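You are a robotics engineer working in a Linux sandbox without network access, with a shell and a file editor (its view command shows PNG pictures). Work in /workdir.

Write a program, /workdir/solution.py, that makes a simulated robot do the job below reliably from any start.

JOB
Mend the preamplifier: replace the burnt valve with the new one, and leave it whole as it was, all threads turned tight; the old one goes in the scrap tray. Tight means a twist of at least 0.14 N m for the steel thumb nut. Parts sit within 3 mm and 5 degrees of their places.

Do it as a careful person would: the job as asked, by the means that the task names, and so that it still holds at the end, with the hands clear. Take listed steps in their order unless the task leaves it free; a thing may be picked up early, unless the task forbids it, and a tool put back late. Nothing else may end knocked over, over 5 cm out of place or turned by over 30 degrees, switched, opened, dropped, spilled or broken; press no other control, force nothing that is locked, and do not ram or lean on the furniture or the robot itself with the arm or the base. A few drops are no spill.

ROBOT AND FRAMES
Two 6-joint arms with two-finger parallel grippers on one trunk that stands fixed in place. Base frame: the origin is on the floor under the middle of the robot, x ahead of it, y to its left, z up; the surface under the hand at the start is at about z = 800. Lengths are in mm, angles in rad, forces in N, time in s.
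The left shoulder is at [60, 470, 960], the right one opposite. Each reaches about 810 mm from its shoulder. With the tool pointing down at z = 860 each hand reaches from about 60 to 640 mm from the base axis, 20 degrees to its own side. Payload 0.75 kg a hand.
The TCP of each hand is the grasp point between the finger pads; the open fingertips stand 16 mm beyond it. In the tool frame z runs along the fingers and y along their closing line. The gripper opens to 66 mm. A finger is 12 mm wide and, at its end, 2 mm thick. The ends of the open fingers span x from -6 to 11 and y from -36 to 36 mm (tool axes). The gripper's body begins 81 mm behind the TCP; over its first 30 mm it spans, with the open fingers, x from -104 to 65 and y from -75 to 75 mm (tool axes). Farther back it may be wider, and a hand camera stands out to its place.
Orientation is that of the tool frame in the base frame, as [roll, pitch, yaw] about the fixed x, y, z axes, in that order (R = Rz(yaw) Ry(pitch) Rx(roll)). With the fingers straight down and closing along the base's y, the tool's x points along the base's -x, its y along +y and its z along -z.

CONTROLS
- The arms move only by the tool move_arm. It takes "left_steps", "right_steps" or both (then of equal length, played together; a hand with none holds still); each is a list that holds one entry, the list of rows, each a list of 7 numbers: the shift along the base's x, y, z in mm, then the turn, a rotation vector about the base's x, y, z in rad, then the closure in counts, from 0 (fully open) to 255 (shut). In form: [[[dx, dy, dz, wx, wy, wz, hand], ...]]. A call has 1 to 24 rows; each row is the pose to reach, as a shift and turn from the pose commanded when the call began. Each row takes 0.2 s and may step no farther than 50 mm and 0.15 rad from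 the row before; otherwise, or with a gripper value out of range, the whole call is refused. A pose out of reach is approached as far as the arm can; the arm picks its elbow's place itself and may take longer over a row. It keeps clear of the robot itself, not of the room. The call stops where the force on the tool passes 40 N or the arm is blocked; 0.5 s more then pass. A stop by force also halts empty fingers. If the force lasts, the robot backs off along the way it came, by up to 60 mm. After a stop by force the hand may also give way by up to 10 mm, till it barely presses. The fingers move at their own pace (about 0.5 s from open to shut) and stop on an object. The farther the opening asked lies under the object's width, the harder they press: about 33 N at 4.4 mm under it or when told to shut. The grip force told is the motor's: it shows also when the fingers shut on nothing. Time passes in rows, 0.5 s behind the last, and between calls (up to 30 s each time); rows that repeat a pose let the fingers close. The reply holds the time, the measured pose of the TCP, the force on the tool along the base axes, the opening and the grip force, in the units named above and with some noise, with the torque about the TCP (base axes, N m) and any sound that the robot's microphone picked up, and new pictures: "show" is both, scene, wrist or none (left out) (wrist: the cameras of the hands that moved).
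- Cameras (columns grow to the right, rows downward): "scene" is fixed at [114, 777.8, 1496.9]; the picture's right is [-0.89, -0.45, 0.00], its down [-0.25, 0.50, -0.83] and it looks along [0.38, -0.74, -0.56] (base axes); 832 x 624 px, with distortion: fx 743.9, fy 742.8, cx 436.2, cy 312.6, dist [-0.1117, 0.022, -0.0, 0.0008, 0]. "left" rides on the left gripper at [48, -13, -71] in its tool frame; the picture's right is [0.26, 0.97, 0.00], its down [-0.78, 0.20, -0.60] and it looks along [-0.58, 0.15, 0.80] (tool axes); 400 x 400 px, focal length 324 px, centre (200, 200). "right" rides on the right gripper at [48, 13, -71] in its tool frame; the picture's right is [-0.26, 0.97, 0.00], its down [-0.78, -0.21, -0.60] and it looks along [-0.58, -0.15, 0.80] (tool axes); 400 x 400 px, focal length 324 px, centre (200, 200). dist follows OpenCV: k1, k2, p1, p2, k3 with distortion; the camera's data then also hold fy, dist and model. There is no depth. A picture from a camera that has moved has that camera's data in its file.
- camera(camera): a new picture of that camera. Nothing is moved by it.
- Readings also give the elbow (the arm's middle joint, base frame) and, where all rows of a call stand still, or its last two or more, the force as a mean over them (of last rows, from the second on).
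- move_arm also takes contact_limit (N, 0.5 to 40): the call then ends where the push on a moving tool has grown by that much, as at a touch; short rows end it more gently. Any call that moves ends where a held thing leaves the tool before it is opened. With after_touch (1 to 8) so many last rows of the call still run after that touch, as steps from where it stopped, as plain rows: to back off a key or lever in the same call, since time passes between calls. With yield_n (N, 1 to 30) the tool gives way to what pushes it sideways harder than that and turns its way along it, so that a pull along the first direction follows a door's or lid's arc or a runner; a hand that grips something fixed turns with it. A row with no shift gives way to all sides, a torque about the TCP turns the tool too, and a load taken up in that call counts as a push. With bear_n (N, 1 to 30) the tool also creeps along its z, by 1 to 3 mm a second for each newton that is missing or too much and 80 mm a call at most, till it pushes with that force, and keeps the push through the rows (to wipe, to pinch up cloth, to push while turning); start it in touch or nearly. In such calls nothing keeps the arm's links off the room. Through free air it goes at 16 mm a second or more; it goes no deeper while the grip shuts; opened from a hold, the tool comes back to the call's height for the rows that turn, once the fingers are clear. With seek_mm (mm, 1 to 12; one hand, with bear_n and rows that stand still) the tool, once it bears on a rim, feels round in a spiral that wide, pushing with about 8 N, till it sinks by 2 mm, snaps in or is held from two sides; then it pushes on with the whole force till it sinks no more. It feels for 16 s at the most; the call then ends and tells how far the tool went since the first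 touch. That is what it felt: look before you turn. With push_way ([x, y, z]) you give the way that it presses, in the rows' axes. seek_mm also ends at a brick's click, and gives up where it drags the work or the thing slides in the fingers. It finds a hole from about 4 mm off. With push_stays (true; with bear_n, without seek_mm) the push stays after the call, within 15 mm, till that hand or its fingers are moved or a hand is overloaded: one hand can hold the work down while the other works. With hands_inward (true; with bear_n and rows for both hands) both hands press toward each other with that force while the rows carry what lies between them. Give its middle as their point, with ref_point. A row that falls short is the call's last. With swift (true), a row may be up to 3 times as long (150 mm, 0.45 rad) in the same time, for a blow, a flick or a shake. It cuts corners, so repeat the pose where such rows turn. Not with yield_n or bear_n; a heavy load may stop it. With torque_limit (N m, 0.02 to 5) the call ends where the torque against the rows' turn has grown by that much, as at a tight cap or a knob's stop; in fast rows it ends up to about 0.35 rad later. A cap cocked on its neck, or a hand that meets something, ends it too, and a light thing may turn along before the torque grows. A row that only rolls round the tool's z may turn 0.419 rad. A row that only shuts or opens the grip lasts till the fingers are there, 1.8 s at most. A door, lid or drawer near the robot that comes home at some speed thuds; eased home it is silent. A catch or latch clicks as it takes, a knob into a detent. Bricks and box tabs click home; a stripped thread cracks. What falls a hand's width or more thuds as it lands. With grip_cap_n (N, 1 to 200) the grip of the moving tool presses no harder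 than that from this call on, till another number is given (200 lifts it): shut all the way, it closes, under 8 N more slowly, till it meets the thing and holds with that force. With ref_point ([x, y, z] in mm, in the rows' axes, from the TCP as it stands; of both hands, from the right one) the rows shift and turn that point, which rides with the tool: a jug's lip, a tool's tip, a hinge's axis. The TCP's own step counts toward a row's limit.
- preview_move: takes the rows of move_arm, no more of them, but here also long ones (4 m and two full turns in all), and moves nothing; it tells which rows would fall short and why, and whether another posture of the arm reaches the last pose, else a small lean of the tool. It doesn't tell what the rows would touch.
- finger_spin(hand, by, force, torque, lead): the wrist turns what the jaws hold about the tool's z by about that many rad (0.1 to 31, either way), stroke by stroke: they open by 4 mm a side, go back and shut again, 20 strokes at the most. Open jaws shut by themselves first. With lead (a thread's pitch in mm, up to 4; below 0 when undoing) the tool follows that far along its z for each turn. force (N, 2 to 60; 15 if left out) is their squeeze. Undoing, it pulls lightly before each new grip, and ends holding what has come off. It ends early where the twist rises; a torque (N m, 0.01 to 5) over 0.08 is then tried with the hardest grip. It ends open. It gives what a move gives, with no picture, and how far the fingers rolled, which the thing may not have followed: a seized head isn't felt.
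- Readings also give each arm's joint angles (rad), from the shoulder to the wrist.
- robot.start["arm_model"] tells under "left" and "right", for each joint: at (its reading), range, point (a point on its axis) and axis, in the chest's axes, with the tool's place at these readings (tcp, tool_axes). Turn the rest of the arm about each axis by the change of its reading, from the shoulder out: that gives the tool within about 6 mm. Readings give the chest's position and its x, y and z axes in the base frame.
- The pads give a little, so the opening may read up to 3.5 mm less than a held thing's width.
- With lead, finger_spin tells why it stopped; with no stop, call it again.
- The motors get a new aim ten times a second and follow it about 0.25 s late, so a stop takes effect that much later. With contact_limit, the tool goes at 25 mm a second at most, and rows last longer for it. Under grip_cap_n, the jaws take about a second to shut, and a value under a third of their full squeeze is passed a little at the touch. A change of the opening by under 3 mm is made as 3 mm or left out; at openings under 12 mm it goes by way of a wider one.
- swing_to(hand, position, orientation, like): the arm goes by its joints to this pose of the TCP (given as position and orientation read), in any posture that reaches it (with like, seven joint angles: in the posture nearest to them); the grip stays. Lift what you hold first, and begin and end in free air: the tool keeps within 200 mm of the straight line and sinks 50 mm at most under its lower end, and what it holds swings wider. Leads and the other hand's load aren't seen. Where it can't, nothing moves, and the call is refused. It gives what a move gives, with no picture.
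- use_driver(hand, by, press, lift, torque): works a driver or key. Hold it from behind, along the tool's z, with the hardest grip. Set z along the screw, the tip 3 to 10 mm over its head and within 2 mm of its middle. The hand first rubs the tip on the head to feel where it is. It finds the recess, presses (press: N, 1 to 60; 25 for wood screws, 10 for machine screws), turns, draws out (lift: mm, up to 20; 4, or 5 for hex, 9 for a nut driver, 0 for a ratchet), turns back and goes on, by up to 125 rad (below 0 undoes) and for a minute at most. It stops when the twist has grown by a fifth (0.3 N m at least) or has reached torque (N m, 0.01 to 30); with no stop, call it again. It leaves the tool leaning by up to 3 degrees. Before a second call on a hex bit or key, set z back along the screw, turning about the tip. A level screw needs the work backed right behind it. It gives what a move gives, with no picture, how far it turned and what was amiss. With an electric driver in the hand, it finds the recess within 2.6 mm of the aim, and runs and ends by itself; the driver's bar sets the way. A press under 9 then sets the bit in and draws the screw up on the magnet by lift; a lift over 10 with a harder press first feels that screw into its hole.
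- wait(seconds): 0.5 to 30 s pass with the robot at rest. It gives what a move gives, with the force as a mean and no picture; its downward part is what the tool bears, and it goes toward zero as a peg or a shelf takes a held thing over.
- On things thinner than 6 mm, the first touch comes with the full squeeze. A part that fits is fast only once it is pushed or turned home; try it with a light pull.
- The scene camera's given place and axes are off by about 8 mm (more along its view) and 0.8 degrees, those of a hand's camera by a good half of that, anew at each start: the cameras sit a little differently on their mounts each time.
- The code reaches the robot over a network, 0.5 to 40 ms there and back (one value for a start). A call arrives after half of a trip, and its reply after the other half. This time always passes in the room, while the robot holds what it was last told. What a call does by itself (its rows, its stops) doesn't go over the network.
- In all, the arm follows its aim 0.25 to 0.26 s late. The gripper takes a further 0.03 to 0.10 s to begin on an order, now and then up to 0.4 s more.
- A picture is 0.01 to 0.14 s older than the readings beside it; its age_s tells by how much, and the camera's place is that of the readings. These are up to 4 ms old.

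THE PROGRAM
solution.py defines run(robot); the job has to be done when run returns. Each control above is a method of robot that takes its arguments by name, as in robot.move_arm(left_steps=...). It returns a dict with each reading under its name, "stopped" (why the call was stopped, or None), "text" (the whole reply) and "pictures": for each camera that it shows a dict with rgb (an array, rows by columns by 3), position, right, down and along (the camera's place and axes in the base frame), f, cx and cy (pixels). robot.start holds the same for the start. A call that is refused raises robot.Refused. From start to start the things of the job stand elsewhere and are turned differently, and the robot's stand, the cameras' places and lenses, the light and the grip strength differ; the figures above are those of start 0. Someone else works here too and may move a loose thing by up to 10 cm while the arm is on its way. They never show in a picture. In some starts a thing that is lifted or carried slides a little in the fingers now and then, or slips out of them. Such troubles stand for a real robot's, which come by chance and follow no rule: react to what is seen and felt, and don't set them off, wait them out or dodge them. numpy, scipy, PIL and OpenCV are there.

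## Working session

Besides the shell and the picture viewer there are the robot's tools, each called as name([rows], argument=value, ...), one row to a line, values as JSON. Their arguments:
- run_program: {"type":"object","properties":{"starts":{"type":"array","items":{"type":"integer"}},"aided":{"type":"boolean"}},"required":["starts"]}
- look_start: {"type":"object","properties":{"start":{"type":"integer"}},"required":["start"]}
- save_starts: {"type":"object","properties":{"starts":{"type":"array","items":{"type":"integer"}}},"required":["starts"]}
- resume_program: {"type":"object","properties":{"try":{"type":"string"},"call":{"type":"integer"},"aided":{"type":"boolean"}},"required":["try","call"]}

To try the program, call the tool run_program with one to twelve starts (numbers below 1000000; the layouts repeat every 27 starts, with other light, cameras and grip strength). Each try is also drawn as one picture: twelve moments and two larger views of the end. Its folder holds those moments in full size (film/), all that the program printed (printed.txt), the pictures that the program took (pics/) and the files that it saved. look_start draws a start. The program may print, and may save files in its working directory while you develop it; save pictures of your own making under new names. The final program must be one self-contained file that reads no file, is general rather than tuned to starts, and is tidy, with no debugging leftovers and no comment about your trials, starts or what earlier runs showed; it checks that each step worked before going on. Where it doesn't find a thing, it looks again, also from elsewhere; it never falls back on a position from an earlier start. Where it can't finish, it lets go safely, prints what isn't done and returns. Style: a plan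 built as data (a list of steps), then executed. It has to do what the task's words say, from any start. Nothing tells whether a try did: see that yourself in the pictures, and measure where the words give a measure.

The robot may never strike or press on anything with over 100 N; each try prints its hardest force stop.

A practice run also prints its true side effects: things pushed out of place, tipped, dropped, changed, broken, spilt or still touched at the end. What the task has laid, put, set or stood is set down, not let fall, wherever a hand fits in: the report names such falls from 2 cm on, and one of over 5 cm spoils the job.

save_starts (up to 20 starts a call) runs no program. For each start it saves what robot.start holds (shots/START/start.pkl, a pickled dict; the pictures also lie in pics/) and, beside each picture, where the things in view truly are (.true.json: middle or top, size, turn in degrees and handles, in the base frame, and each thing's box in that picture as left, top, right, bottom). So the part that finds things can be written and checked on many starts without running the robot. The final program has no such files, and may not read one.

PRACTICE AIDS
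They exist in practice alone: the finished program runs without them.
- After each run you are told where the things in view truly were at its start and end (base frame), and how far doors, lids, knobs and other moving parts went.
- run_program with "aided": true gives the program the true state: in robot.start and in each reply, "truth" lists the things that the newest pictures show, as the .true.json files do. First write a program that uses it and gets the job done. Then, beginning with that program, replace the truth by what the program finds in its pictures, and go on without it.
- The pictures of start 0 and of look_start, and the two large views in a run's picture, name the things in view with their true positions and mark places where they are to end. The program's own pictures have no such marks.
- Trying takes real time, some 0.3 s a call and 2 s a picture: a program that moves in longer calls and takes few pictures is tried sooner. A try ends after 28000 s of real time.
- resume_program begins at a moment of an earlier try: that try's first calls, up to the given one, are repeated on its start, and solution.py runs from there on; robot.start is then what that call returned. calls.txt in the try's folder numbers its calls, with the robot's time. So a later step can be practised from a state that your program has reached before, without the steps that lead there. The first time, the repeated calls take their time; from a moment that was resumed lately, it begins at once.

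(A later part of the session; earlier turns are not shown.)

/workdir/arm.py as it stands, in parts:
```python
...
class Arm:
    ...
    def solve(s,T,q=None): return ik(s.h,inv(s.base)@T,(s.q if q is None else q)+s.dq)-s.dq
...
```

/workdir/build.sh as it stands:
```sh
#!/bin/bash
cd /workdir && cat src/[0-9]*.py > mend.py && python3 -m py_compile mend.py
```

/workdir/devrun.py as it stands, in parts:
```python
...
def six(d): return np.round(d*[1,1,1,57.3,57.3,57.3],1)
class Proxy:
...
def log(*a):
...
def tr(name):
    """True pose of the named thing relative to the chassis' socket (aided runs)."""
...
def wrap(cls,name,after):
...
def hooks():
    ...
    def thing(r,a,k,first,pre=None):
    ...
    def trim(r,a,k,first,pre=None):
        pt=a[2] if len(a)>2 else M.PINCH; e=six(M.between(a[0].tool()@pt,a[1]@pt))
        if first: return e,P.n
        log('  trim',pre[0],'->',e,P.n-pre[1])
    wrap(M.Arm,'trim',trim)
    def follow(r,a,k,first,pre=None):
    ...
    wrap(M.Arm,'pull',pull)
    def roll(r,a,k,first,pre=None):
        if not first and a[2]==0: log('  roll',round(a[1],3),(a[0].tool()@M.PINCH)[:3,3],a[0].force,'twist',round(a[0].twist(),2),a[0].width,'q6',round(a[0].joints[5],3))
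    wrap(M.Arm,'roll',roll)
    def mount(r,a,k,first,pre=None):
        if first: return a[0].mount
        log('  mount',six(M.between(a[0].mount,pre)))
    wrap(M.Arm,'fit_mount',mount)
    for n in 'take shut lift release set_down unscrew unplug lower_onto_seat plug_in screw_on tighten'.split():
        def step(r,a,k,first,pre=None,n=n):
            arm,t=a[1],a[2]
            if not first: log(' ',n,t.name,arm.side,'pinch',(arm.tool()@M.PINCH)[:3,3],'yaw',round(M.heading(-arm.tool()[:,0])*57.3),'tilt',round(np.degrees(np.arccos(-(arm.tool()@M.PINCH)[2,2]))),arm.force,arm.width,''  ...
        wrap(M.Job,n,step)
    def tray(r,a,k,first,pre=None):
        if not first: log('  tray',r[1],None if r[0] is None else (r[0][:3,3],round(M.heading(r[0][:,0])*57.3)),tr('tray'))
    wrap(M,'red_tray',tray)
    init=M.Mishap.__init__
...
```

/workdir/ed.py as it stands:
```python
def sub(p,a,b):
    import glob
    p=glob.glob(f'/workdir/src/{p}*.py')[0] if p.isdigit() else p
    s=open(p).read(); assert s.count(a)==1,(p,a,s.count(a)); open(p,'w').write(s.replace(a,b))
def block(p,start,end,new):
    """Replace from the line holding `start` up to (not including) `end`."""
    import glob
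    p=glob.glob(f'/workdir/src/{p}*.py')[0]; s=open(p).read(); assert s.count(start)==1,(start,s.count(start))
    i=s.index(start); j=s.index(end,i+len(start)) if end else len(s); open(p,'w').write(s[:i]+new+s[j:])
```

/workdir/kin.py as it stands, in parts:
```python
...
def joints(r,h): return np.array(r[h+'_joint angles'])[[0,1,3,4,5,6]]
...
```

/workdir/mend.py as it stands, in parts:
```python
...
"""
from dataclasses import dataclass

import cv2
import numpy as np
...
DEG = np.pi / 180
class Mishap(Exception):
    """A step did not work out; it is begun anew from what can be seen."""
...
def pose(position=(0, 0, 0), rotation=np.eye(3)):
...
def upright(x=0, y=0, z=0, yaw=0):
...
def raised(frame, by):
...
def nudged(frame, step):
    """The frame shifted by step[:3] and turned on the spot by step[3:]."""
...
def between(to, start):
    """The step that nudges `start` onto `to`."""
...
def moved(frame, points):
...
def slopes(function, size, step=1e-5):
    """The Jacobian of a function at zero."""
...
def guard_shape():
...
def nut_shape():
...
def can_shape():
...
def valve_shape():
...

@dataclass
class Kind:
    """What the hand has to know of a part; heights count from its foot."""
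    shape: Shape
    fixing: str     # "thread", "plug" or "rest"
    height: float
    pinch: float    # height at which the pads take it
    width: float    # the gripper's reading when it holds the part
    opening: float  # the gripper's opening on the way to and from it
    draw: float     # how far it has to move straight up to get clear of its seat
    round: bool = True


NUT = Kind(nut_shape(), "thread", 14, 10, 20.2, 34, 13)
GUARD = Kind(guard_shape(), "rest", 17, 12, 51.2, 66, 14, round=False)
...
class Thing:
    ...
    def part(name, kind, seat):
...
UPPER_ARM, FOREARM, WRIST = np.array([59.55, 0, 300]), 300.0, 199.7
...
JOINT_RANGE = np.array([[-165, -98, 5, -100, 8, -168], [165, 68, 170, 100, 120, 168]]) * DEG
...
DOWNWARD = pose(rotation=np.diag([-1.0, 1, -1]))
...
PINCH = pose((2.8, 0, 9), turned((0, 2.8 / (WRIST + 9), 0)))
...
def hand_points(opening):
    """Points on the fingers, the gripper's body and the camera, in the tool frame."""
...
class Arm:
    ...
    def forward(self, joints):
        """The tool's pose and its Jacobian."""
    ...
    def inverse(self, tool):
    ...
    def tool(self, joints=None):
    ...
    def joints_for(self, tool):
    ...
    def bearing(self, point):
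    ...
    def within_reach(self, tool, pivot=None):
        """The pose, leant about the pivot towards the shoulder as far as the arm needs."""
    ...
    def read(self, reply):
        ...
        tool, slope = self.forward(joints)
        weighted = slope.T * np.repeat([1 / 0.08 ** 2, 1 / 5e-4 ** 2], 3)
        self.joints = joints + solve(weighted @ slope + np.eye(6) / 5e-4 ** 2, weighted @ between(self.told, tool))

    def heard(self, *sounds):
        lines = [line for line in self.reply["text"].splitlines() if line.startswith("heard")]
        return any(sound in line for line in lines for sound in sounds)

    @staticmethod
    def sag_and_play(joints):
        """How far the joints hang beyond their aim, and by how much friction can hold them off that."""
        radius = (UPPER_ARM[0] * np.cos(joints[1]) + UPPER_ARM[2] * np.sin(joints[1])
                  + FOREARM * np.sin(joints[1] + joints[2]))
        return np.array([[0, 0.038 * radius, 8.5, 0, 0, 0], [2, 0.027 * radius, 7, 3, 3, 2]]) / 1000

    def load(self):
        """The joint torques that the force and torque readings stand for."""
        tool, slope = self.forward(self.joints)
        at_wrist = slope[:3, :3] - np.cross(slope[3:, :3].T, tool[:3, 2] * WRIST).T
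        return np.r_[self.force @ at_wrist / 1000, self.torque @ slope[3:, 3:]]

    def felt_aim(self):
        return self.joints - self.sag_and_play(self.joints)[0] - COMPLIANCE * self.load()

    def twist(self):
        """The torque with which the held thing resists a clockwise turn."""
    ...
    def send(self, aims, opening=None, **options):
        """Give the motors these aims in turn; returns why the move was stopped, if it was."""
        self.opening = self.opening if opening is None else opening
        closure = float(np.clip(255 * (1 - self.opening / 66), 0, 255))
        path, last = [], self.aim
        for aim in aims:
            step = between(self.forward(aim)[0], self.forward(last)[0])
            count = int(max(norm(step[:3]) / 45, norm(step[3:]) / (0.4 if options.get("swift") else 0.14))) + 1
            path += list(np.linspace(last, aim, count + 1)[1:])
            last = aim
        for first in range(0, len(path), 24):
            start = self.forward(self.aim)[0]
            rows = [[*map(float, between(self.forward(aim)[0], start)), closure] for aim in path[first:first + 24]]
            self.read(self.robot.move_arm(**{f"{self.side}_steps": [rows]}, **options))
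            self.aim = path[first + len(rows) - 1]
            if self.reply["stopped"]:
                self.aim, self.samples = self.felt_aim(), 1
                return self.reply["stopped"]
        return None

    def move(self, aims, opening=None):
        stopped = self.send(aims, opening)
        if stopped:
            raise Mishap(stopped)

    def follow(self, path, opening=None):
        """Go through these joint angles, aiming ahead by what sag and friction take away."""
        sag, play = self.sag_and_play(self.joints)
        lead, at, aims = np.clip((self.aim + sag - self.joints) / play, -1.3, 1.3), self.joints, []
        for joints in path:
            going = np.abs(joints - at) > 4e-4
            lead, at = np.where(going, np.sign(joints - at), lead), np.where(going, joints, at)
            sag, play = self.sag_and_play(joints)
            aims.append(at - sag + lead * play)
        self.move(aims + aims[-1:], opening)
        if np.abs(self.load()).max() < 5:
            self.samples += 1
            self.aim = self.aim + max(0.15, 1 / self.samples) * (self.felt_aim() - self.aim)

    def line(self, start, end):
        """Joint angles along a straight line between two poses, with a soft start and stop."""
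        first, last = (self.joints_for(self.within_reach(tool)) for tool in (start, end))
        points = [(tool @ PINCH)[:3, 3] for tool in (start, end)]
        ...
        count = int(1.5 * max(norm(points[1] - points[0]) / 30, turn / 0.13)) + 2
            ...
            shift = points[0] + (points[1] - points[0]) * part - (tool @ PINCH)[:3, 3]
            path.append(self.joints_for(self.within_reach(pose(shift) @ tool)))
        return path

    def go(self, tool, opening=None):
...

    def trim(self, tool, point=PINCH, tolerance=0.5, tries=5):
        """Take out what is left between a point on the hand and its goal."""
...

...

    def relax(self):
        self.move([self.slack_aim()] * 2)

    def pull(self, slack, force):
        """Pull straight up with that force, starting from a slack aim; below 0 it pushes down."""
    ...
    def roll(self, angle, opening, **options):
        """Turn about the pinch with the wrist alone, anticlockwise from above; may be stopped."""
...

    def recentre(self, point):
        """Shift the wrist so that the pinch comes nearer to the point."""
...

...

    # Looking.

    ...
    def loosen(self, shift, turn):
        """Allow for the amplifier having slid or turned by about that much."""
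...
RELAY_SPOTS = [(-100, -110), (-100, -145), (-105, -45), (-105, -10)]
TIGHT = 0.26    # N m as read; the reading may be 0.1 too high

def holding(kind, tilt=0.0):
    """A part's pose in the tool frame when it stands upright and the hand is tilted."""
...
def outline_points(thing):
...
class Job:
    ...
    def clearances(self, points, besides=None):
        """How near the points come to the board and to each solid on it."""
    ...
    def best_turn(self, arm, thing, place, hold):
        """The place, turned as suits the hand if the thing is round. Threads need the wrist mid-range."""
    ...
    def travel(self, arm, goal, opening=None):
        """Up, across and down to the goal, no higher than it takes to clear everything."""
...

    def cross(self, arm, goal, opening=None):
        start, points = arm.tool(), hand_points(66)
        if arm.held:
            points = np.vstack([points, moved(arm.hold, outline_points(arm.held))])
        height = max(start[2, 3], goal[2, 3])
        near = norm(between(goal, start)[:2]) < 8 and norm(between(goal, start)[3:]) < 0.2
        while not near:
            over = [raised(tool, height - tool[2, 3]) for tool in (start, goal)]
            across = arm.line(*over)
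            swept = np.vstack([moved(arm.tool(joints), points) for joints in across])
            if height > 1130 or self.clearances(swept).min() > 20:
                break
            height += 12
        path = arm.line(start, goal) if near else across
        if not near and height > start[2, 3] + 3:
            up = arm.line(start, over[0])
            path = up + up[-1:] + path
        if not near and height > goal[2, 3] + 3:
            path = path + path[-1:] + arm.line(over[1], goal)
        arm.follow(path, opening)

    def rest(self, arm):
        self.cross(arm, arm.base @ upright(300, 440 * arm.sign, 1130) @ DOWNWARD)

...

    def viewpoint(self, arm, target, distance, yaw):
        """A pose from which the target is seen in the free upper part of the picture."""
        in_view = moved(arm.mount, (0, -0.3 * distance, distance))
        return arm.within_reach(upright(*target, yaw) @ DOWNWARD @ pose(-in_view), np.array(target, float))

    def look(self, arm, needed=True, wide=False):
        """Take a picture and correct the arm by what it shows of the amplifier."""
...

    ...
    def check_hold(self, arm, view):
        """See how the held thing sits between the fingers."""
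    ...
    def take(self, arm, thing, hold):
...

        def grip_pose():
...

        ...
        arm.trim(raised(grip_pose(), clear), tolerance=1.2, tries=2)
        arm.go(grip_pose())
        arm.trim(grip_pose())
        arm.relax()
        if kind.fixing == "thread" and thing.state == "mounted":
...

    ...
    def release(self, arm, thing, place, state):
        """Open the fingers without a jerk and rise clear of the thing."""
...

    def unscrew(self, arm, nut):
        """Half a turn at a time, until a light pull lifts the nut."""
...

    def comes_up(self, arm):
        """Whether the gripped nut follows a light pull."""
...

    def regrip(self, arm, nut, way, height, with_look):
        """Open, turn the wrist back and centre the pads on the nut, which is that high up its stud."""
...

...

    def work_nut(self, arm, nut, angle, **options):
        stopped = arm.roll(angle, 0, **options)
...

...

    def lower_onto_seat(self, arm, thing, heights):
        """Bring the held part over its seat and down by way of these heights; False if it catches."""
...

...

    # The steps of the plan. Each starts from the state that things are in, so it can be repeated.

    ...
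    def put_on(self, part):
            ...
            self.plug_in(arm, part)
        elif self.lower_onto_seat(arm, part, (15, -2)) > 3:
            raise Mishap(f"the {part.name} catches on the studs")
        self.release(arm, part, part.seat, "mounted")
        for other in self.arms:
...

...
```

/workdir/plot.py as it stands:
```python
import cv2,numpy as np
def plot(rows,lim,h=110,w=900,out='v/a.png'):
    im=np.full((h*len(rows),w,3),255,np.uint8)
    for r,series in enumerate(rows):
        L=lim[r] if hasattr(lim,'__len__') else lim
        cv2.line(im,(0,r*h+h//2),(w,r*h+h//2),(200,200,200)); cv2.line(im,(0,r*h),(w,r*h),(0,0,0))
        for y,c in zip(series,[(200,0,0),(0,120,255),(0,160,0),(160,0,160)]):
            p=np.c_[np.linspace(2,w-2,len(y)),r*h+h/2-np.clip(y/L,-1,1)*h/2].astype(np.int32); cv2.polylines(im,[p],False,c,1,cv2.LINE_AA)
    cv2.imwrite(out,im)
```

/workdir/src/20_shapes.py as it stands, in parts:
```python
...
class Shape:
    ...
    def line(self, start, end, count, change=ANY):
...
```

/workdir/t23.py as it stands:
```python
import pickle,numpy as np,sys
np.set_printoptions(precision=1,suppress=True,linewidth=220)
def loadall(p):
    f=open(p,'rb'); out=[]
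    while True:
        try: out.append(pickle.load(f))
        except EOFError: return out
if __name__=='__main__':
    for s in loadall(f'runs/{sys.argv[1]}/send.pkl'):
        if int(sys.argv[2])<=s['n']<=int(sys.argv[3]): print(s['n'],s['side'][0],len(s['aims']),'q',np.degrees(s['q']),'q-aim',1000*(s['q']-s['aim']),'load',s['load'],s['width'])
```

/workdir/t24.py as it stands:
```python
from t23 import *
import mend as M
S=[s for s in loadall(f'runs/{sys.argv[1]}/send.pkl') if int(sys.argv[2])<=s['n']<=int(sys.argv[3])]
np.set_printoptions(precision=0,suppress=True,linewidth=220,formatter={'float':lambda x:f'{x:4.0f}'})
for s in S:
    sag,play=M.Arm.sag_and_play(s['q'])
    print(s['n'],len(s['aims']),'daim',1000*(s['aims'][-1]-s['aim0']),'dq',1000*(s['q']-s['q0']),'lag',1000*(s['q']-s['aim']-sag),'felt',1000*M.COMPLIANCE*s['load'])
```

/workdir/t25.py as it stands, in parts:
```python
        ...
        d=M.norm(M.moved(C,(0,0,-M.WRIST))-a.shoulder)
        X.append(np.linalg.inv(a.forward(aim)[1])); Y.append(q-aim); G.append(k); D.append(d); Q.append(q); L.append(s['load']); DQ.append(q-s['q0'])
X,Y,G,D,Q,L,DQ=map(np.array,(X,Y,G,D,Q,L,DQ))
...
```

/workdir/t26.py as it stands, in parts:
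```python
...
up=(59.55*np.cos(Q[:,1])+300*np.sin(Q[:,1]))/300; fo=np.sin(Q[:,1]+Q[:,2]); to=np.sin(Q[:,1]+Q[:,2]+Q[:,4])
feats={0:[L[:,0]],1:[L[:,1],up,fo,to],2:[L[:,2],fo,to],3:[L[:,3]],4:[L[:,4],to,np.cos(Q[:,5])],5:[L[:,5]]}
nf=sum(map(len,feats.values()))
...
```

View /workdir/v/a.png

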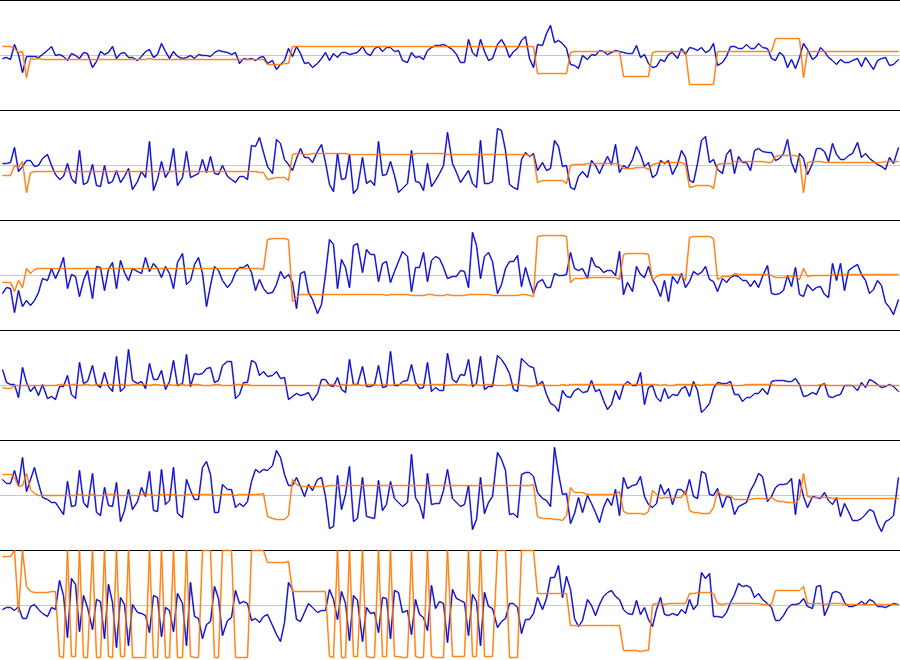

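```bash
cd /workdir; sed -i 's/3:\[L\[:,3\]\]/3:[L[:,3],np.sin(Q[:,5])]/; s/1:\[L\[:,1\],up,fo,to\],2:\[L\[:,2\],fo,to\]/1:[L[:,1],up,fo,to,np.cos(Q[:,5])],2:[L[:,2],fo,to,np.cos(Q[:,5])]/' t26.py; python3 t26.py | head -17
```

```text
657 res [2.53 4.04 4.92 2.93 6.17 4.84]
1 [4.13]
2 [ 4.44 14.54  7.13 -7.28  3.9 ]
3 [ 3.18  8.37  7.62 -4.15]
4 [7.85 3.06]
5 [6.37 4.56 4.78]
6 [24.81]
[[ 0.49 -0.52 -2.1   0.66 -1.69  2.2 ]
 [ 0.98  0.05 -2.61 -5.57 -1.22 -0.52]
 [ 0.48  0.15 -2.28  0.4  -2.64 -0.28]
 [ 0.45 -0.94 -1.17 -0.8  -2.76  5.3 ]
 [ 0.36  0.03 -0.28  1.56 -5.84 -4.9 ]
 [ 0.37 -0.54 -1.05 -0.18 -3.17 -0.58]
 [ 1.08  0.58 -1.84 -0.81 -0.64 -2.95]]
cart [1.12 0.97 1.8  4.86 4.82 4.77]
lag1 corr [np.float64(0.44), np.float64(0.2), np.float64(0.26), np.float64(0.53), np.float64(0.3), np.float64(0.03)]
1 1 22 load pct [-0.19 -0.03  0.35]
```

```bash
cd /workdir; sed -i 's/X.append(np.linalg.inv(a.forward(aim)\[1\]))/B=np.eye(6); B[3:,3:]=C[:3,:3]; X.append(np.linalg.inv(a.forward(aim)[1])@B)/' t25.py; python3 t25.py 022_start19 022_start0 022_start6 022_start18 >/dev/null; python3 t26.py | head -16
```

```text
657 res [2.48 3.05 3.45 1.99 3.82 4.49]
1 [4.61]
2 [ 4.42 15.61  6.68 -4.45  1.17]
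3 [ 3.2   7.75  5.03 -0.73]
4 [6.33 0.99]
5 [ 7.53 10.44  0.59]
6 [23.92]
[[ 0.67 -0.36 -2.16 -4.29  2.72 -0.36]
 [ 1.18  0.31 -2.39  3.59  2.29  1.79]
 [ 0.52  0.15 -2.71 -5.49  3.93  1.42]
 [ 0.42 -0.73 -1.47 -2.5   1.68 -5.07]
 [ 0.06 -0.02 -1.23  5.65  0.02  4.27]
 [ 0.27 -0.3  -1.59 -3.22  2.1   1.28]
 [ 0.78  0.67 -2.11  4.32  2.03  1.26]]
cart [1.12 0.91 1.87 3.81 2.6  4.58]
lag1 corr [np.float64(0.44), np.float64(0.21), np.float64(0.28), np.float64(0.26), np.float64(0.37), np.float64(-0.02)]
```

```bash
cd /workdir; cat > e1.py <<'E'
from ed import *
sub('10','from dataclasses import dataclass\n','from dataclasses import dataclass\nfrom itertools import product\n')
block('40','    @staticmethod\n    def sag_and_play','    def load(self)','''    @staticmethod
    def sag_and_play(joints):
        """How far the joints hang beyond their aim, and by how much friction can hold them off that."""
        radius = (UPPER_ARM[0] * np.cos(joints[1]) + UPPER_ARM[2] * np.sin(joints[1])
                  + FOREARM * np.sin(joints[1] + joints[2]))
        lean = np.sin(joints[[1, 2, 4]].sum())
        return np.array([[0, 0.038 * radius, 8 + 4 * lean, 0, 9 * lean, 0],
                         [2, 0.026 * radius, 7, 2.5, 3.5, 2]]) / 1000

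''')
block('40','    def trim(self','    def relax(self)','''    def trim(self, tool, point=PINCH, tolerance=0.7, above=0, yaw_tolerance=2 * DEG, tries=8):
        """Bring a point on the hand to its goal, or to that far above it on the shoulder's arc.

        Every move scatters a little, so only the joints that have to move are asked to,
        the others are left slack, and the first result that is good enough is kept.
        """
        limits = np.array([tolerance, tolerance, 1.3, 0.8 * DEG, 0.8 * DEG, yaw_tolerance])
        for attempt in range(tries + 1):
            slope = self.slope(point)
            shear = np.eye(6)
            shear[:2, 2] = -slope[:2, 1] / slope[2, 1]
            error = shear @ between(tool @ point, self.tool() @ point) + (0, 0, above, 0, 0, 0)
            error, slope = error / limits, shear @ slope / limits[:, None]
            good = max(norm(error[:2]), np.abs(error).max()) < 1
            if good or attempt == tries:
                return good
            chosen = np.array(list(product((0.0, 1.0), repeat=6)))
            slopes_of = slope * chosen[:, None]
            steps = solve(slopes_of.mT @ slopes_of + np.eye(6) * 2000, (error @ slopes_of)[..., None])[..., 0]
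            self.creep(steps[np.argmin(norm(error - steps @ slope.T, axis=1) ** 2 + 0.3 * chosen.sum(1))])

    def slope(self, point):
        return slopes(lambda step: between(self.tool(self.joints + step) @ point, self.tool() @ point), 6)

    def creep(self, step):
        """Turn some joints a little, and learn from how far they got."""
        before, edge = self.joints, self.slack_aim() + 0.7 * np.sign(step) * self.sag_and_play(self.joints)[1]
        self.move([edge + step * part for part in (0, 0.6, 1)])
        self.aim = self.aim + 0.4 * np.clip(self.joints - before - step, -0.008, 0.008)

    def land(self, depth):
        """Sink by the shoulder joint alone, which leaves the hand on its line."""
        drop = depth / -self.slope(PINCH)[2, 1] + self.sag_and_play(self.joints)[1, 1]
        slack = self.slack_aim()
        self.move([slack + (0, drop * part, 0, 0, 0, 0) for part in (0.5, 0.7, 0.85, 1, 1)])

    def slack_aim(self):
        """The aim with which the arm stays where it is and presses on nothing."""
        return self.joints - self.sag_and_play(self.joints)[0]

''')
E
python3 e1.py; python3 -c "import numpy; print(numpy.__version__)"; ./build.sh
cat > sim1.py <<'E'
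import numpy as np,mend as M,sys
np.set_printoptions(precision=2,suppress=True,linewidth=200)
rng=np.random.default_rng(0)
class S(M.Arm):
    def __init__(s,xy):
        s.sign=1; s.side='left'; s.shoulder=np.array([60,470,960.]); s.base=np.eye(4); s.offsets=np.zeros(6); s.opening=0
        s.goal=M.upright(*xy,905,-1)@M.DOWNWARD; q=s.inverse(s.goal)
        s.play=s.sag_and_play(q)[1]*rng.uniform(.8,1.25,6)
        s.joints=q+rng.normal(0,1,6)*[.002,.004,.005,.003,.005,.004]-[0,.015,0,0,0,0]
        s.true=s.forward(s.joints-s.sag_and_play(q)[0]+s.play*[0,1,1,0,-1,0])[0]
        s.aim=s.inverse(M.nudged(s.true,rng.normal(0,1,6)*[.5,.5,.8,.002,.002,.002])); s.n=0
    def move(s,aims,opening=None):
        start=s.forward(s.aim)[0]; n=rng.normal(0,1,6)*[.5,.5,.5,.0025,.0025,.0025]; s.n+=1
        for a in aims:
            t=M.nudged(s.true,M.between(s.forward(a)[0],start)); c=s.inverse(M.nudged(t,n))+s.sag_and_play(s.joints)[0]
            s.joints=np.clip(s.joints,c-s.play,c+s.play)
        s.true=t; s.aim=aims[-1]
P=M.pose((0,0,43))
for xy in((390,165),(440,115),(390,15)):
    out=[]
    for k in range(150):
        a=S(xy); g=a.trim(a.goal,P,.4,5,tries=12); n=a.n; e=M.between(a.tool()@P,a.goal@P)
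        a.land(e[2]); e2=M.between(a.tool()@P,a.goal@P); out.append((g,n,M.norm(e2[:2]),abs(e2[2])))
    o=np.array(out); print(xy,'good',o[:,0].mean(),'n',o[:,1].mean(),'lat',np.percentile(o[:,2],[50,80,95]),'z',np.percentile(o[:,3],[50,95]))
E
python3 sim1.py
```

```text
2.3.5
(390, 165) good 0.92 n 5.253333333333333 lat [0.47 0.78 1.31] z [0.94 2.7 ]
(440, 115) good 0.9066666666666666 n 5.386666666666667 lat [0.55 1.12 1.52] z [1.3  3.75]
(390, 15) good 0.8133333333333334 n 6.78 lat [0.63 1.1  1.8 ] z [1.71 4.18]
```

```bash
cd /workdir; cat > sim2.py <<'E'
exec(open('sim1.py').read().split("for xy in")[0])
from multiprocessing import Pool
def job(p):
    kappa,frac,gain=p
    def creep(self,step):
        before,edge=self.joints,self.slack_aim()+kappa*np.sign(step)*self.sag_and_play(self.joints)[1]
        self.move([edge+step*frac]); self.aim=self.aim+gain*np.clip(self.joints-before-step*frac,-.008,.008)
    S.creep=creep; out=[]
    for k in range(240):
        a=S([(390,165),(440,115),(390,15)][k%3]); g=a.trim(a.goal,P,.4,5,tries=12); n=a.n; e=M.between(a.tool()@P,a.goal@P)
        a.land(e[2]); e2=M.between(a.tool()@P,a.goal@P); c=a.slope(P)[:,1]; e2=e2-c*e2[2]/c[2]; out.append((g,n,M.norm(e2[:2])))
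    o=np.array(out); return p,round(o[:,0].mean(),2),round(o[:,1].mean(),1),np.percentile(o[:,2],[50,80,95])
import itertools
with Pool(8) as pool:
    for r in pool.map(job,list(itertools.product((.5,.75,1),(.7,1),(.15,.4)))): print(*r)
E
nproc; OMP_NUM_THREADS=1 python3 sim2.py
```

```text
2
(0.5, 0.7, 0.15) 0.62 9.2 [0.47 0.91 1.51]
(0.5, 0.7, 0.4) 0.81 7.3 [0.37 0.77 1.17]
(0.5, 1, 0.15) 0.71 8.1 [0.45 0.86 1.24]
(0.5, 1, 0.4) 0.88 6.5 [0.39 0.8  1.35]
(0.75, 0.7, 0.15) 0.8 7.3 [0.49 0.87 1.26]
(0.75, 0.7, 0.4) 0.91 6.5 [0.35 0.65 1.1 ]
(0.75, 1, 0.15) 0.9 6.2 [0.4  0.81 1.21]
(0.75, 1, 0.4) 0.88 5.8 [0.38 0.75 1.32]
(1, 0.7, 0.15) 0.85 6.1 [0.4  0.83 1.38]
(1, 0.7, 0.4) 0.9 6.0 [0.39 0.84 1.3 ]
(1, 1, 0.15) 0.92 5.6 [0.38 0.73 1.23]
(1, 1, 0.4) 0.91 5.2 [0.4  0.82 1.2 ]
```

```bash
cd /workdir; sed -n '/STEP 2/,$p' runs/022_start0/trace.txt | head -30 | cut -c1-170; python3 t24.py 022_start0 128 145; ls runs/022_start0/film runs/022_start0/pics | tail -22
```

```text
 117   192 STEP 2 take_off right nut
 120   198   sight left 0.61 227 [-2.7 -0.4 -0.4 -0.   0.1 -0.4] at [  -2.4  -90.7 1012.4]
 122   200   sight left 0.64 205 [ 0.  -0.1 -0.1  0.1 -0.  -0. ] at [  1.1 -91.4 978.3]
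 122   200   trim [ 0.3 -0.5 -1.1 -0.1 -0.  -0.5] -> [ 0.3 -0.5 -1.1 -0.1 -0.  -0.5] 0
 128   207   trim [-1.  -0.7 -2.3  0.3  0.2 -0.6] -> [ 1.  -0.1 -0.8 -0.1 -0.1 -0.1] 5
 129   208   take right nut left pinch [  0.2 -90.6 953. ] yaw -49 tilt 9 [ 6.3 -7.9  3.8] 34.1  [([344.0, 306.0, 822.0], 36.0, 0), ([440.0, 26.0, 949.0], -90.0, 0)]
 134   214   roll 3.142 [ 13.8 -75.3 952.9] [ 6.7 -6.9  2.4] twist -0.01 0.0 q6 1.572
 134   214 MISHAP the fingers lost the right nut
 134   214 Traceback (most recent call last):
  File "/workdir/devrun.py", line 102, in run
    if not job.attempt(*M.PLAN[i]):
           ~~~~~~~~~~~^^^^^^^^^^^^
  File "/workdir/mend.py", line 1288, in attempt
    getattr(self, action)(self.things[name])
    ~~~~~~~~~~~~~~~~~~~~~^^^^^^^^^^^^^^^^^^^
  File "/workdir/mend.py", line 1249, in take_off
    self.set_down(self.fetch(part, []), part, GUARD_SPOTS if part.kind is GUARD else SPOTS)
                  ~~~~~~~~~~^^^^^^^^^^
  File "/workdir/mend.py", line 1244, in fetch
    self.remove(arm, thing, hold)
    ~~~~~~~~~~~^^^^^^^^^^^^^^^^^^
  File "/workdir/mend.py", line 1152, in remove
    self.unscrew(arm, thing)
    ~~~~~~~~~~~~^^^^^^^^^^^^
  File "/workdir/devrun.py", line 36, in g
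    pre=after(None,a,k,True); r=f(*a,**k); after(r,a,k,False,pre); return r
                                ~^^^^^^^^
  File "/workdir/mend.py", line 1097, in unscrew
    self.work_nut(arm, nut, np.pi)
    ~~~~~~~~~~~~~^^^^^^^^^^^^^^^^^
128 3 daim [   5   29    4    0    6    2] dq [   0    2   10    0   -8    0] lag [  -1  -13   -2   -4   -8   -6] felt [  -1   -9   -3   -1   -1   -2]
129 2 daim [   0  -13   -2    0    0    0] dq [   0    2  -10    3    9   -0] lag [  -1    2  -11   -1    2   -7] felt [   1   -0   -4   -3    3   -4]
130 5 daim [   0    0    0   17   17 -1553] dq [  21   -5   13   24   -0 -1537] lag [  20   -2    2    6  -16    9] felt [   8    1   -8   -1    0    7]
131 1 daim [ -17   -3    5    0    0    0] dq [  -8   -5    9    3   -2  -10] lag [  29   -5    6    8  -18   -2] felt [  10    2   -7   -2   -0   10]
132 1 daim [ -12   -0    0    0    0    0] dq [ -12   -1    1   -1    0    1] lag [  29   -5    7    7  -18   -1] felt [   6   -4   -9    1   -1    4]
133 1 daim [  -3    1   -1    0    0    0] dq [ -28   -1    1   -1    3   -5] lag [   5   -6    9    6  -15   -6] felt [  -2    4   -1    2   -3    0]
134 10 daim [   0    0    0  -35    0 3144] dq [  -6   -0   -3  -41    7 3142] lag [  -1   -6    6    0   -8   -7] felt [  -1    3   -2    1    0   -1]
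037_right.json
037_right.png
040_right.json
040_right.png
046_left.json
046_left.png
048_left.json
048_left.png
069_left.json
069_left.png
089_left.json
089_left.png
109_left.json
109_left.png
137_left.json
137_left.png
143_left.json
143_left.png
147_left.json
147_left.png
149_left.json
149_left.png
```

```bash
cd /workdir; cat > e2.py <<'E'
from ed import *
sub('40','self.slack_aim() + 0.7 * np.sign','self.slack_aim() + 0.8 * np.sign')
sub('40','slopes_of.mT @','slopes_of.transpose(0, 2, 1) @')
block('40','            self.read(self.robot.move_arm','    def move(self','''            try:
                self.read(self.robot.move_arm(**{f"{self.side}_steps": [rows]}, **options))
            except self.robot.Refused as refusal:
                raise Mishap(str(refusal)) from refusal
            self.aim = path[first + len(rows) - 1]
            stopped = self.reply["stopped"] or "out of reach" in self.reply["text"] and "out of reach"
            if stopped:
                self.aim, self.samples = self.felt_aim(), 1
                return stopped
        return None

''')
sub('40','''        if np.abs(self.load()).max() < 5:
            self.samples += 1
            self.aim = self.aim + max(0.15, 1 / self.samples) * (self.felt_aim() - self.aim)
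''','''        if np.abs(self.joints - path[-1]).max() > 0.1:
            raise Mishap(f"the {self.side} arm is held up on its way")
        if np.abs(self.load()).max() < 5:
            self.samples += 1
            self.aim = self.aim + max(0.15, 1 / self.samples) * (self.felt_aim() - self.aim)
''')
sub('40','            path.append(self.joints_for(self.within_reach(pose(shift) @ tool)))','            path.append(np.clip(self.joints_for(self.within_reach(pose(shift) @ tool)), *JOINT_RANGE))')
block('40','    def recentre(self','    # Looking.','')
block('50','    def cross(self','    def rest(self','''    def cross(self, arm, goal, opening=None):
        start, points = arm.tool(), hand_points(66)
        if norm(between(goal, start)[:2]) < 8 and norm(between(goal, start)[3:]) < 0.2:
            return arm.go(goal, opening)
        if arm.held:
            points = np.vstack([points, moved(arm.hold, outline_points(arm.held))])
        for height in np.arange(min(start[2, 3], goal[2, 3], 1130), 1140, 12):
            over = [raised(tool, max(height - tool[2, 3], 0)) for tool in (start, goal)]
            path = arm.line(*over)
            if self.clearances(np.vstack([moved(arm.tool(joints), points) for joints in path])).min() > 20:
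                break
        if height > start[2, 3] + 3:
            up = arm.line(start, over[0])
            path = up + up[-1:] + path
        if height > goal[2, 3] + 3:
            path = path + path[-1:] + arm.line(over[1], goal)
        return arm.follow(path, opening)

''')
block('50','    def viewpoint(self','    def look(self','''    def viewpoint(self, arm, target, distance, yaw):
        """A pose from which the target is seen in a part of the picture that the hand leaves free."""
        in_view = moved(arm.mount, distance * np.array((-0.34, -0.35, 1) if arm.held else (0, -0.3, 1)))
        return arm.within_reach(upright(*target, yaw) @ DOWNWARD @ pose(-in_view), np.array(target, float))

''')
sub('50','''        arm.go(grip_pose())
        arm.trim(grip_pose())
''','''        arm.go(raised(grip_pose(), 2))
        arm.trim(grip_pose(), yaw_tolerance=(3 if kind.round else 0.5) * DEG)
''')
block('50','    def unscrew(self','    def comes_up','''    def unscrew(self, arm, nut, hold):
        """Stroke by stroke, until a light pull lifts the nut."""
        swing = self.swing_of(hold)
        for stroke, angle in enumerate(np.arange(0, 24 * np.pi, 2 * swing)):
            self.regrip(arm, nut, hold, -swing, min(angle * LEAD, THREAD + 0.5), stroke % 4 == 2)
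            self.work_nut(arm, nut, 2 * swing)
            if angle * LEAD > THREAD - 0.6 and self.comes_up(arm):
                return
        raise Mishap(f"the {nut.name} does not come off")

    @staticmethod
    def swing_of(hold):
        """Half a stroke on a nut; a hand that has to lean makes shorter ones."""
        return np.pi / 2 if (inv(PINCH) @ hold)[2, 2] < -0.999 else np.pi / 3

''')
block('50','    def regrip(self','    def work_nut','''    def regrip(self, arm, nut, hold, angle, height, with_look):
        """Open, turn the wrist to that angle and centre the pads on the nut, which is that high up its stud."""
        stopped = arm.roll(angle - arm.sign * arm.joints[5], NUT.opening)
        if stopped:
            raise Mishap(stopped)
        if with_look:
            arm.loosen(0.7, 0.2 * DEG)
            self.look(arm, needed=False)
        x, y, z = nut.seat[:3, 3]
        square = upright(x, y, z + height, arm.bearing(nut.seat[:3, 3])) @ inv(hold)
        arm.trim(square @ PINCH @ upright(yaw=-angle) @ inv(PINCH), tolerance=1.1, yaw_tolerance=1, tries=3)

''')
sub('50','            self.unscrew(arm, thing)\n','            self.unscrew(arm, thing, hold)\n            arm.hold = holding(NUT)\n')
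block('50','    def lower_onto_seat','    # The steps of the plan','''    def hover(self, arm, thing):
        """Bring the held part just over the mouth of its seat; returns the seat, turned to suit the hand."""
        seat = self.best_turn(arm, thing, thing.seat, arm.hold)
        if seat is None:
            raise Mishap(f"the {thing.name} sits badly in the hand")
        for rise in (22, 8):
            self.travel(arm, raised(seat, thing.kind.draw + rise) @ inv(arm.hold))
            self.check_hold(arm, self.look(arm))
        if thing.kind.draw > thing.kind.mouth + 10:
            arm.trim(raised(seat, thing.kind.draw + 5) @ inv(arm.hold), arm.hold)
            arm.go(raised(seat, thing.kind.mouth + 9) @ inv(arm.hold))
        return seat

    def landings(self, arm, thing):
        """Lower the held part on its seat, then again and again a little to one side of it."""
        kind, seat = thing.kind, self.hover(arm, thing)
        for x, y in SEARCH:
            mouth = pose((x, y, kind.mouth)) @ seat
            for _ in range(3):
                arm.trim(mouth @ inv(arm.hold), arm.hold, 0.45, 5, (3 if kind.round else 0.3) * DEG, 12)
                arm.land(self.height_over(arm, mouth) + 7)
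                if self.height_over(arm, mouth) < -3 or norm(between(arm.tool() @ arm.hold, mouth)[:2]) < 0.8:
                    yield self.height_over(arm, seat)
                    break
                arm.go(raised(mouth, 7) @ inv(arm.hold))
            arm.go(raised(mouth, 7) @ inv(arm.hold))
            self.check_hold(arm, self.look(arm))
        raise Mishap(f"the {thing.name} does not go onto its seat")

    @staticmethod
    def height_over(arm, place):
        return (arm.tool() @ arm.hold)[2, 3] - place[2, 3]

    def plug_in(self, arm, thing):
        """Press straight down, harder and harder, until the part is heard to snap in."""
        for _ in self.landings(arm, thing):
            slack = arm.slack_aim()
            for force in range(10, 30, 2):
                arm.pull(slack, -force)
                if arm.heard("snap"):
                    return
                if self.height_over(arm, thing.seat) < -2:
                    break

    def lay_on(self, arm, thing):
        """Let a part down over its studs."""
        next(height for height in self.landings(arm, thing) if height < thing.kind.mouth - 3)
        arm.go(raised(thing.seat, -1) @ inv(arm.hold))
        if self.height_over(arm, thing.seat) > 3:
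            raise Mishap(f"the {thing.name} catches on the studs")

    def screw_on(self, arm, nut):
        next(height for height in self.landings(arm, nut) if height < NUT.mouth - 3)
        hold, swing = arm.hold, self.swing_of(arm.hold)
        self.work_nut(arm, nut, -swing / 2)
        arm.held, nut.place, nut.state = None, nut.seat, "mounted"
        for stroke, angle in enumerate(np.arange(0, 24 * np.pi, 2 * swing)):
            self.regrip(arm, nut, hold, swing, max(THREAD - angle * LEAD, 0), stroke % 4 == 2)
            if self.work_nut(arm, nut, -2 * swing, torque_limit=0.14, grip_cap_n=20) or arm.twist() > 0.2:
                return self.tighten(arm, nut, hold)
        raise Mishap(f"the {nut.name} does not run down its thread")

    def tighten(self, arm, nut, hold):
        """Take a fresh grip and turn by small steps until the nut resists enough."""
        self.regrip(arm, nut, hold, 0, 0, True)
        arm.send([arm.aim], 0, grip_cap_n=200)
        for _ in range(30):
            self.work_nut(arm, nut, -0.012)
            if arm.twist() > TIGHT:
                return
        raise Mishap(f"the {nut.name} does not get tight")

''')
block('50','        elif self.lower_onto_seat(arm, part','        self.release(arm, part, part.seat','''        else:
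            self.lay_on(arm, part)
''')
sub('50','''TIGHT = 0.26 ''','''SEARCH = [(0, 0), (0, 0)] + [(1.2 * np.cos(angle), 1.2 * np.sin(angle)) for angle in np.arange(6) * 144 * DEG]
THREAD, LEAD = 4.6, 0.8 / (2 * np.pi)   # a nut's travel, and its rise per rad
TIGHT = 0.26 ''')
sub('20','''    round: bool = True
''','''    mouth: float    # height over its seat at which the close fit begins
    round: bool = True
''')
block('20','NUT = Kind','\n\n@dataclass\nclass Thing','''NUT = Kind(nut_shape(), "thread", 14, 12, 20.2, 31, 11, 11)
GUARD = Kind(guard_shape(), "rest", 17, 12, 51.2, 66, 13, 12.7, round=False)
CAN = Kind(can_shape(), "plug", 60, 46, 27.1, 44, 55, 5.7)
VALVE = Kind(valve_shape(), "plug", 53, 34, 19.1, 34, 7, 4.7)
''')
sub('/workdir/devrun.py',"unplug lower_onto_seat plug_in","unplug hover lay_on plug_in")
sub('/workdir/devrun.py',"'' if r is None else np.round(r,1),tr(t.name) if n in('set_down','take','lower_onto_seat') else '')","tr(t.name) if n in('set_down','take') else '')")
sub('/workdir/devrun.py',"        log('  trim',pre[0],'->',e,P.n-pre[1])\n","        if P.n>pre[1] and k.get('yaw_tolerance')!=1: log('  trim',pre[0],'->',e,P.n-pre[1],r)\n")
sub('/workdir/devrun.py',"    def mount(r,a,k,first,pre=None):","""    def land(r,a,k,first,pre=None):
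        if not first: log('  land',round(a[1],1),six(M.between(a[0].tool()@a[0].hold,a[0].held.seat))[:3],a[0].force)
    wrap(M.Arm,'land',land)
    def mount(r,a,k,first,pre=None):""")
E
python3 e2.py && ./build.sh; cat > solution.py <<'E'
import sys; sys.path.insert(0,'/workdir')
def run(robot):
    import devrun
    devrun.run(robot)
E
grep -n "grip_cap" mend.py
```

```text
1237:            if self.work_nut(arm, nut, -2 * swing, torque_limit=0.14, grip_cap_n=20) or arm.twist() > 0.2:
1244:        arm.send([arm.aim], 0, grip_cap_n=200)
```

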